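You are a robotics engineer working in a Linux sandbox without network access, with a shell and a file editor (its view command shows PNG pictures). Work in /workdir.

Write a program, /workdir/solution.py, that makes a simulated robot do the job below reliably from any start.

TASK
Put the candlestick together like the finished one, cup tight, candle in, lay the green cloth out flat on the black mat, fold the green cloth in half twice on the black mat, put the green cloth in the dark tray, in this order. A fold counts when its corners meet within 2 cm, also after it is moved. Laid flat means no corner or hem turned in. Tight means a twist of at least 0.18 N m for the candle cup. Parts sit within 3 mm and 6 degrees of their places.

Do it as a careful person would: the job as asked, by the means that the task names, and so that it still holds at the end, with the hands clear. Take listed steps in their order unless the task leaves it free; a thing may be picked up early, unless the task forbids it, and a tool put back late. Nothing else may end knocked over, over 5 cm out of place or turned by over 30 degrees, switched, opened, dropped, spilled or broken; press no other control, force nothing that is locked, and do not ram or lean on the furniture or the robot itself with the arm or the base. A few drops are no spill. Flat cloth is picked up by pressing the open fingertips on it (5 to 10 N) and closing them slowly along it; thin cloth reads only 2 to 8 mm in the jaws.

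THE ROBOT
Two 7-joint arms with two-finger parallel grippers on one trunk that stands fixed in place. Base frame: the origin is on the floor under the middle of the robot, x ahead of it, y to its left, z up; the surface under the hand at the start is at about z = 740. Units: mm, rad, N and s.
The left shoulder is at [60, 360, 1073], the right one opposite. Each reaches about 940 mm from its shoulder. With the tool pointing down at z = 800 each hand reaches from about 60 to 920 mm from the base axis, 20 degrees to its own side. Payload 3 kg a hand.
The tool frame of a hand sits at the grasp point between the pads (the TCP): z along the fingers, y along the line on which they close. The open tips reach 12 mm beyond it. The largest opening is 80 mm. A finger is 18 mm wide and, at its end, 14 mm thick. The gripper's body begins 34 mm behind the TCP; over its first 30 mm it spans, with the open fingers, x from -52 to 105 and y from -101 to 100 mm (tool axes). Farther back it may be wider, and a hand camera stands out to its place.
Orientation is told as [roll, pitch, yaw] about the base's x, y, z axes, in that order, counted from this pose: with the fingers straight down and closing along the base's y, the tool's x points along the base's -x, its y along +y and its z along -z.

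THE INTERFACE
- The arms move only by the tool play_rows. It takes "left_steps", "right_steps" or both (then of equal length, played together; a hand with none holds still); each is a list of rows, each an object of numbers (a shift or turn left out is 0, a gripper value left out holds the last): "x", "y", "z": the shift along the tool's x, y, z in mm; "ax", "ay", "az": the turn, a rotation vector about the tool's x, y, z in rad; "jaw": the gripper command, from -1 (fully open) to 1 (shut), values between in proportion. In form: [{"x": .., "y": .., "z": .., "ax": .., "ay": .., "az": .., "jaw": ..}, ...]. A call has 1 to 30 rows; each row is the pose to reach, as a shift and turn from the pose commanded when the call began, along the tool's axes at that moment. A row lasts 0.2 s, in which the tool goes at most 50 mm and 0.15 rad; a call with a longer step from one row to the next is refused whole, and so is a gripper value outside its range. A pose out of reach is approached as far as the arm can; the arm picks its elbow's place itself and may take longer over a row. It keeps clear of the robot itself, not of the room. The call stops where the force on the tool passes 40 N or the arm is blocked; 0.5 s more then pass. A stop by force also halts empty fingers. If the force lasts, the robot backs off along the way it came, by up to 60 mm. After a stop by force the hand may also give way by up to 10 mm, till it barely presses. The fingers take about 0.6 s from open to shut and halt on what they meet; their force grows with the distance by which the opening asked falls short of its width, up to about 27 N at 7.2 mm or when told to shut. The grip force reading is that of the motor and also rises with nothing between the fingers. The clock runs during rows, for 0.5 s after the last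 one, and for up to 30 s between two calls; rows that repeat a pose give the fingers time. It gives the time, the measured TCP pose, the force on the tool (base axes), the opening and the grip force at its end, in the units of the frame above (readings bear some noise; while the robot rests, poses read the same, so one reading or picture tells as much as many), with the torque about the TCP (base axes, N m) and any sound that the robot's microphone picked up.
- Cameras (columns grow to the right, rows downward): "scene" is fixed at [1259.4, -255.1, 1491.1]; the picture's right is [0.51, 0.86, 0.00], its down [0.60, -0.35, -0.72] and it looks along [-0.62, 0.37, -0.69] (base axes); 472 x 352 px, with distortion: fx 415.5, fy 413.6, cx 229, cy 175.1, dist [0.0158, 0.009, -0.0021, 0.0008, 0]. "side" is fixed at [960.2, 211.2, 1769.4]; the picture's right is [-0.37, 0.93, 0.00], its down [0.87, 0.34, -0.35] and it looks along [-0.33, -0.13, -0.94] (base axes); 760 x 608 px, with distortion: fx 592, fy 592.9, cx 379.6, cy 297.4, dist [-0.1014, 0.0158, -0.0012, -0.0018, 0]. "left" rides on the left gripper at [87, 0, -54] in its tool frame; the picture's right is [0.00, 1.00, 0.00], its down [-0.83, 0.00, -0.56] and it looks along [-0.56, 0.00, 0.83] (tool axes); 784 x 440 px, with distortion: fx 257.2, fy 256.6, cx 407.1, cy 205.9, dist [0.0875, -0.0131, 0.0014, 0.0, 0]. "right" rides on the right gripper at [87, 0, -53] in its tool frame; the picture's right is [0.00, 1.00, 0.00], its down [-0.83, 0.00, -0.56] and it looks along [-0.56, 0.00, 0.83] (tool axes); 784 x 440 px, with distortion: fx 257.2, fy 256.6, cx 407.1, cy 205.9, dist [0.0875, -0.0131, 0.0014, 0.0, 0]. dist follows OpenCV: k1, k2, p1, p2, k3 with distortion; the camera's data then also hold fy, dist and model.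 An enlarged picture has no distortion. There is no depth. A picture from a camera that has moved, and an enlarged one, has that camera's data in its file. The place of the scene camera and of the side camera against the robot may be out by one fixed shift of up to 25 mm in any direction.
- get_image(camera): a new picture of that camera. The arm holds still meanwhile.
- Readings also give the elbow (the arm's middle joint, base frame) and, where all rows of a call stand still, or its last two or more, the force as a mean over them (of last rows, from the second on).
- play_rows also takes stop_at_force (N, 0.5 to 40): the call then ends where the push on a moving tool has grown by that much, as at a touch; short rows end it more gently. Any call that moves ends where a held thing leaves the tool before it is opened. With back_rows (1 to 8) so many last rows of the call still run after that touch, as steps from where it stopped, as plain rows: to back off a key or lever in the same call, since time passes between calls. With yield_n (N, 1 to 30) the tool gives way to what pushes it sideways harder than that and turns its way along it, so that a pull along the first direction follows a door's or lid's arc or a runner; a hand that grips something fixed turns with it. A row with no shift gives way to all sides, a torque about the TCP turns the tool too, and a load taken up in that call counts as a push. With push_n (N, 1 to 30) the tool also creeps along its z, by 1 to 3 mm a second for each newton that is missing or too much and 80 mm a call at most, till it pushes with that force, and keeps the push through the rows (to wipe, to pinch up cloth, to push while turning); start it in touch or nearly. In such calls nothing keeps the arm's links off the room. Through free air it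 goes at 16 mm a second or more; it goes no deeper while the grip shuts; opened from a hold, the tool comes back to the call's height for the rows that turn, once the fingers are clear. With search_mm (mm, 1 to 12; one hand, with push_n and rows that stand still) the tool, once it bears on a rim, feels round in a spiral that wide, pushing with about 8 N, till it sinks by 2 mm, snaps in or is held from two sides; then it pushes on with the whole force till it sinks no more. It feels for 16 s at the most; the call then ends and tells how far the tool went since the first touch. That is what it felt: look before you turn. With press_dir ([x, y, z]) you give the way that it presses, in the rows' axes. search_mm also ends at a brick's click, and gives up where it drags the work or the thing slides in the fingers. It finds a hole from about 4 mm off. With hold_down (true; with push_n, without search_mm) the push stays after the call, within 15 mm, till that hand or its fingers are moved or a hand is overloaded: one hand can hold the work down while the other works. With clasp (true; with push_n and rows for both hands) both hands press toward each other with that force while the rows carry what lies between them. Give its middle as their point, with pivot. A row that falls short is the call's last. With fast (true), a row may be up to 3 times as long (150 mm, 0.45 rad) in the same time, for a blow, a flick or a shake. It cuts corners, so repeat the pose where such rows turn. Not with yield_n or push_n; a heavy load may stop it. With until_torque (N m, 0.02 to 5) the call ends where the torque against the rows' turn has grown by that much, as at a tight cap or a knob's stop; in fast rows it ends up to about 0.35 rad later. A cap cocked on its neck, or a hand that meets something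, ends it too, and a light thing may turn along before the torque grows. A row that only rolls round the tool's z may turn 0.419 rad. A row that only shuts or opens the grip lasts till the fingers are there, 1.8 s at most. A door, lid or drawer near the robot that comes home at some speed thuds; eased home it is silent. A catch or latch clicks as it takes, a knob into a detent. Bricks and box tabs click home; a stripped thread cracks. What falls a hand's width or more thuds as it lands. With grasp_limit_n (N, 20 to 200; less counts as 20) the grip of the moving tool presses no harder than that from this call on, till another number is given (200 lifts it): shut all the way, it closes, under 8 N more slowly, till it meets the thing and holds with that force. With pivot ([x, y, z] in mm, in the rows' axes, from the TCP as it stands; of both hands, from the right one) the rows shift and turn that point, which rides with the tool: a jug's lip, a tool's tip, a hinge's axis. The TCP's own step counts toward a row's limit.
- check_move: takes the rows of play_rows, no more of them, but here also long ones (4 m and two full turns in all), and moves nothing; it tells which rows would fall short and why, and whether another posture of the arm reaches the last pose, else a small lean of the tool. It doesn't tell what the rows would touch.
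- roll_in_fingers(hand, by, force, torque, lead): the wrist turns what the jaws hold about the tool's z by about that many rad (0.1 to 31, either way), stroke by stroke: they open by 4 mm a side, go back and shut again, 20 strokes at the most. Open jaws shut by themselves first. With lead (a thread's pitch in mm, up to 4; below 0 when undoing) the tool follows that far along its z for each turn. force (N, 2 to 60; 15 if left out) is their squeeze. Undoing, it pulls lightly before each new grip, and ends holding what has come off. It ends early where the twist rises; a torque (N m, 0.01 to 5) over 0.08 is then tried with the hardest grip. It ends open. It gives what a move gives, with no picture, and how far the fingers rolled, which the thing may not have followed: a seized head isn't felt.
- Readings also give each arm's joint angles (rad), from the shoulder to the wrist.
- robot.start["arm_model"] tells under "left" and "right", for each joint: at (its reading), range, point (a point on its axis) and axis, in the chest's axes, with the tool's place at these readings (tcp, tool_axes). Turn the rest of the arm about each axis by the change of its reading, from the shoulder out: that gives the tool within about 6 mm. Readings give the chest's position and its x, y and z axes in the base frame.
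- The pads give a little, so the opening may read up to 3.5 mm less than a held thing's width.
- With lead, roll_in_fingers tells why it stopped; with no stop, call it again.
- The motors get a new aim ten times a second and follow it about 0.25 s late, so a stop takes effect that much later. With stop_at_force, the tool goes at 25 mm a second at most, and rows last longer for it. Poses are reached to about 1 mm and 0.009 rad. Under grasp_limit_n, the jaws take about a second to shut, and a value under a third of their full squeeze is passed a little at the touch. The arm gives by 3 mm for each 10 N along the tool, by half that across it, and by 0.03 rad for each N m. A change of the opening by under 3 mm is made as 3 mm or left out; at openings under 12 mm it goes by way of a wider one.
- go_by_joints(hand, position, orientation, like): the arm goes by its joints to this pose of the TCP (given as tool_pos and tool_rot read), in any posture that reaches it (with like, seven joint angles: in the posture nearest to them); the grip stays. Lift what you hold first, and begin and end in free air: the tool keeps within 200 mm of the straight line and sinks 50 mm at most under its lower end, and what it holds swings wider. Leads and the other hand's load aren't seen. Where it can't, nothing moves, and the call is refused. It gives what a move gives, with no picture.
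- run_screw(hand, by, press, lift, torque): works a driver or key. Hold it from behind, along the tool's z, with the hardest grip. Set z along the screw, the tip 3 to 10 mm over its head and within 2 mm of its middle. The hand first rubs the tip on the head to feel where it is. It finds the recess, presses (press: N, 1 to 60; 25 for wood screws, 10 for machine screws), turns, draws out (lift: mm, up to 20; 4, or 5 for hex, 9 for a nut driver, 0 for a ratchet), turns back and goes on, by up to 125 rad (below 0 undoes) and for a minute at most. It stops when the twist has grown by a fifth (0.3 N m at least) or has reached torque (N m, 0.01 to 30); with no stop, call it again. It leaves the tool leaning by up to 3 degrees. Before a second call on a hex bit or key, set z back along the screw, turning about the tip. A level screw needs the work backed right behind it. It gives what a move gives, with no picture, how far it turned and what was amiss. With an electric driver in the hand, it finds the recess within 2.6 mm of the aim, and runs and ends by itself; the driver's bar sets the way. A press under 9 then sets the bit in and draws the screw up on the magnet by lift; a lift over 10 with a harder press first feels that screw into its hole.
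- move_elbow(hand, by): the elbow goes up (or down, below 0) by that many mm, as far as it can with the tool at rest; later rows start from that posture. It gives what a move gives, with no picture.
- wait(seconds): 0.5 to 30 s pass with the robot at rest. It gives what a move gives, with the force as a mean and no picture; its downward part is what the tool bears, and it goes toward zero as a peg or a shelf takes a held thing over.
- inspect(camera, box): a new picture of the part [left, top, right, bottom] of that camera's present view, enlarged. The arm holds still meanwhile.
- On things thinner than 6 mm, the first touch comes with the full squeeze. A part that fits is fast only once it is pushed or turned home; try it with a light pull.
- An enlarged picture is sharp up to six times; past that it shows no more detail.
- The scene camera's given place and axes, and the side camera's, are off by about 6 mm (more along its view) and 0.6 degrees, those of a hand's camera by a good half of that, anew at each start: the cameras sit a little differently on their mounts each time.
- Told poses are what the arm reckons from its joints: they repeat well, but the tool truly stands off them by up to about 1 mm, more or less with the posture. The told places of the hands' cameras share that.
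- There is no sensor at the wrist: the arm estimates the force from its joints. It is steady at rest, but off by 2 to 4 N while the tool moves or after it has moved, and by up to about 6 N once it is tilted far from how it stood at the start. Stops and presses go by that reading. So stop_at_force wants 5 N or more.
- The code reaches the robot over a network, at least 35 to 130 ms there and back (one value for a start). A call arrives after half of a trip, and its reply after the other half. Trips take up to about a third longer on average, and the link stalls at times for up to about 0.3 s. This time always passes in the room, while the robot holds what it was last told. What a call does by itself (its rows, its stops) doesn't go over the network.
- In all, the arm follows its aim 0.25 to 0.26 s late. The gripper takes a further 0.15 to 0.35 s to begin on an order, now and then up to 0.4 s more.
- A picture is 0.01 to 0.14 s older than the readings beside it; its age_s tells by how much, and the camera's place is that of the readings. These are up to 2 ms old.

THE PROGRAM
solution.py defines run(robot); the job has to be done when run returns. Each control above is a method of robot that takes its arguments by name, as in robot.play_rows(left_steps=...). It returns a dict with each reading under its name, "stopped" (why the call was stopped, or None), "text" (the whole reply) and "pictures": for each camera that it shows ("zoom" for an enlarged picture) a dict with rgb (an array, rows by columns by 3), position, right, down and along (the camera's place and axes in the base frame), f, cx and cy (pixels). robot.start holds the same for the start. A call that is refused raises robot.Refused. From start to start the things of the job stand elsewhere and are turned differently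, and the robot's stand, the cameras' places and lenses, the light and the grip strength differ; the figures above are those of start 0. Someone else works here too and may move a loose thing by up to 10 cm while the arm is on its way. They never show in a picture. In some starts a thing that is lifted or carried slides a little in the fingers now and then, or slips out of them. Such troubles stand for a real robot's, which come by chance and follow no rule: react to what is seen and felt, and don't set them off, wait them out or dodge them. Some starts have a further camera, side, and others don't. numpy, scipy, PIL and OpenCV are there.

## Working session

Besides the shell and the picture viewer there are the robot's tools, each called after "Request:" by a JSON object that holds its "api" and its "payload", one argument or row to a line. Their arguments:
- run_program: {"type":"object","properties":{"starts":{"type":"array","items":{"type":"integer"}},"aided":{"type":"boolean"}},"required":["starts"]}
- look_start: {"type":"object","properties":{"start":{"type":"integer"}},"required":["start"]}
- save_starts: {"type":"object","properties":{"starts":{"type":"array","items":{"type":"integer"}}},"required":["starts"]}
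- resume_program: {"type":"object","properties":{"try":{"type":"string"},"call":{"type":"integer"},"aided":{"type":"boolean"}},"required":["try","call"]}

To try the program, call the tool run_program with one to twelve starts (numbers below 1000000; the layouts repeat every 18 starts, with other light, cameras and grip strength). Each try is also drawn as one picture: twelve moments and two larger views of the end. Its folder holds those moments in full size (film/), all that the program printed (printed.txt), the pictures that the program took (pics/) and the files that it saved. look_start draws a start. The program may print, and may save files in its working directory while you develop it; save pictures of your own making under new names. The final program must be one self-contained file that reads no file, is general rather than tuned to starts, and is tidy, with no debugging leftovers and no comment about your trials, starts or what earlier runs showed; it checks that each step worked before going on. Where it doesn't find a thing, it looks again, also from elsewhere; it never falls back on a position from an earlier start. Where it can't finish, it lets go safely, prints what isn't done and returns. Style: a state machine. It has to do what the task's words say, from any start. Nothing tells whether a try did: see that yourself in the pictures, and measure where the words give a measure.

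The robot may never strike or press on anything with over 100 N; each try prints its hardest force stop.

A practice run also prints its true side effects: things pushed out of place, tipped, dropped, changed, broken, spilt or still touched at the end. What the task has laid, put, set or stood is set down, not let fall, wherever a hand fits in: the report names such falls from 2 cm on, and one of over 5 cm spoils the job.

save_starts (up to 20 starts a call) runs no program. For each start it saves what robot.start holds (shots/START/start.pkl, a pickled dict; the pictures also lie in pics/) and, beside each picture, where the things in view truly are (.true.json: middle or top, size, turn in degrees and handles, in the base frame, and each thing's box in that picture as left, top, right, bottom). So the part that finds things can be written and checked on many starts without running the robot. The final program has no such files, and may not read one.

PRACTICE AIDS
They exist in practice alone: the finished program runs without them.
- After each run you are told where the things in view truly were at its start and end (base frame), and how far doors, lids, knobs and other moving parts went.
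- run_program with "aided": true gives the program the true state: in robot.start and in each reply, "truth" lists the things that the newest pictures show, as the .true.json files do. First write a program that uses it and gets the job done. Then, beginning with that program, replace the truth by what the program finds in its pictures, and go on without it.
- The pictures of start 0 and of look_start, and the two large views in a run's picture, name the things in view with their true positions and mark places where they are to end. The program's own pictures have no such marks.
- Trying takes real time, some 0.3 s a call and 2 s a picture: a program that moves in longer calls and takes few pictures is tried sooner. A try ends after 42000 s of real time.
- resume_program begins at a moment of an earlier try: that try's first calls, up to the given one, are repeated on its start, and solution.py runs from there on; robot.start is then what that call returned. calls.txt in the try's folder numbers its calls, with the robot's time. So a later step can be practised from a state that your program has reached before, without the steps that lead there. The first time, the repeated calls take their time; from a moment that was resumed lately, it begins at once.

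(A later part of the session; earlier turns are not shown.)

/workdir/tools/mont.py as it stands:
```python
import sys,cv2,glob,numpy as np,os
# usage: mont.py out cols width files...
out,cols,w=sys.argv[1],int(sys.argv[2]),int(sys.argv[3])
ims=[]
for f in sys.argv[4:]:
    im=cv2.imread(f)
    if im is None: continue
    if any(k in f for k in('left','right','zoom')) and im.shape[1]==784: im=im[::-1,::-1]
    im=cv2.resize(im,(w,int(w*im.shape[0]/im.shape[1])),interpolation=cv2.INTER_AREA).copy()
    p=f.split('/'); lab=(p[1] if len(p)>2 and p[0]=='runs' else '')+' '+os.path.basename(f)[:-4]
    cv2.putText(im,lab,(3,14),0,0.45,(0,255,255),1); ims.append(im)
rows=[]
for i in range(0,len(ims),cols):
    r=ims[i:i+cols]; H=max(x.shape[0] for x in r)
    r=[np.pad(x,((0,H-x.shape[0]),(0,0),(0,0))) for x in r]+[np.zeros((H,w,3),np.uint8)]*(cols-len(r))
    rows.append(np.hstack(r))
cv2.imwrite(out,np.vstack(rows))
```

```bash
cd /workdir; python tools/mont.py /tmp/end.png 4 380 $(for k in 96 97 98 99 100 101 102 103 104 105 106 107; do ls runs/051_start$k/pics/*_zoom.png | sort -t/ -k4 -n | tail -1; done)
```

```text
(no output)
```

View /tmp/end.png

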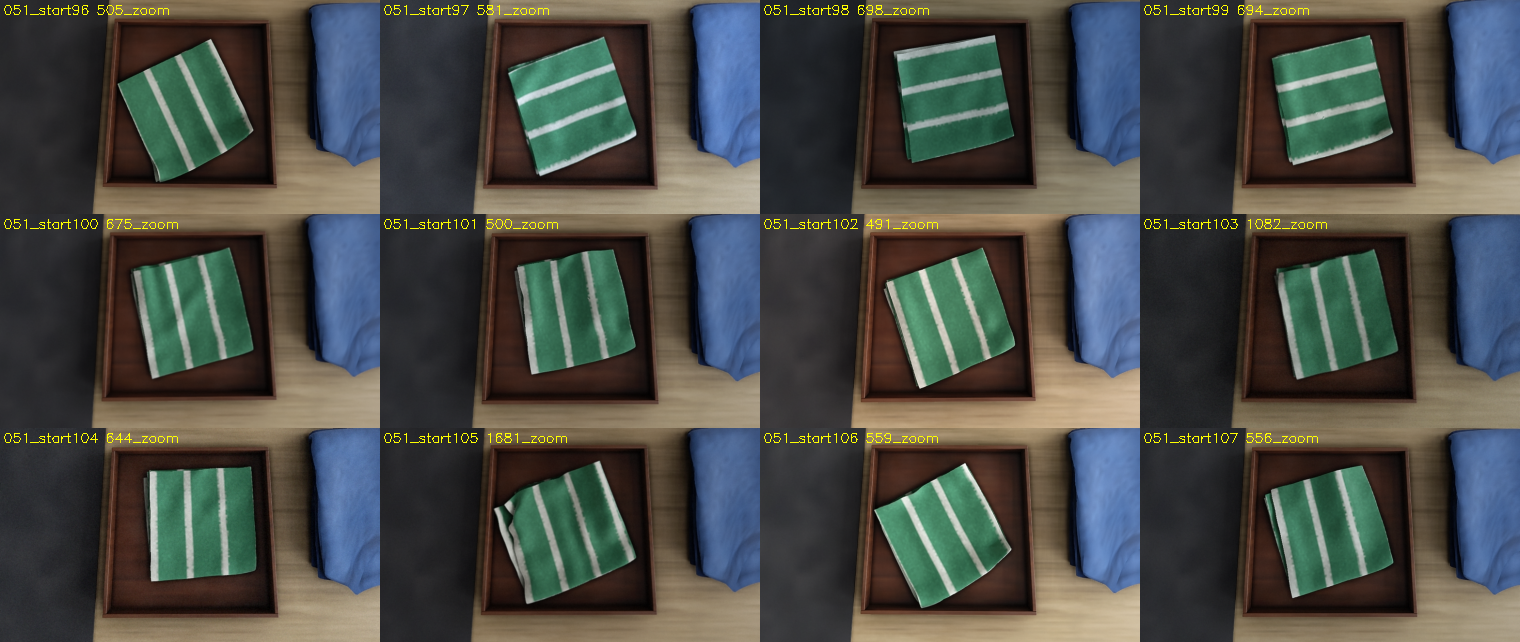

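```bash
cd /workdir; cmp solution.py /tmp/clean_051.py && echo "solution.py == clean 051"; wc -l solution.py; ls -dt /workdir/*/ | head; grep -n "PATIENCE\|TIME_LIMIT" solution.py
```

```text
solution.py == clean 051
2747 solution.py
/workdir/tools/
/workdir/runs/
/workdir/src/
/workdir/dev/
/workdir/view/
/workdir/shots/
/workdir/pics/
/workdir/start0/
2515:    PATIENCE = 2950.0  # after so many seconds the cloth is put away as well as it comes
2516:    TIME_LIMIT = 3400.0
2541:        while state is not State.END and self.clock < self.TIME_LIMIT:
2656:        return self.clock < self.PATIENCE
```

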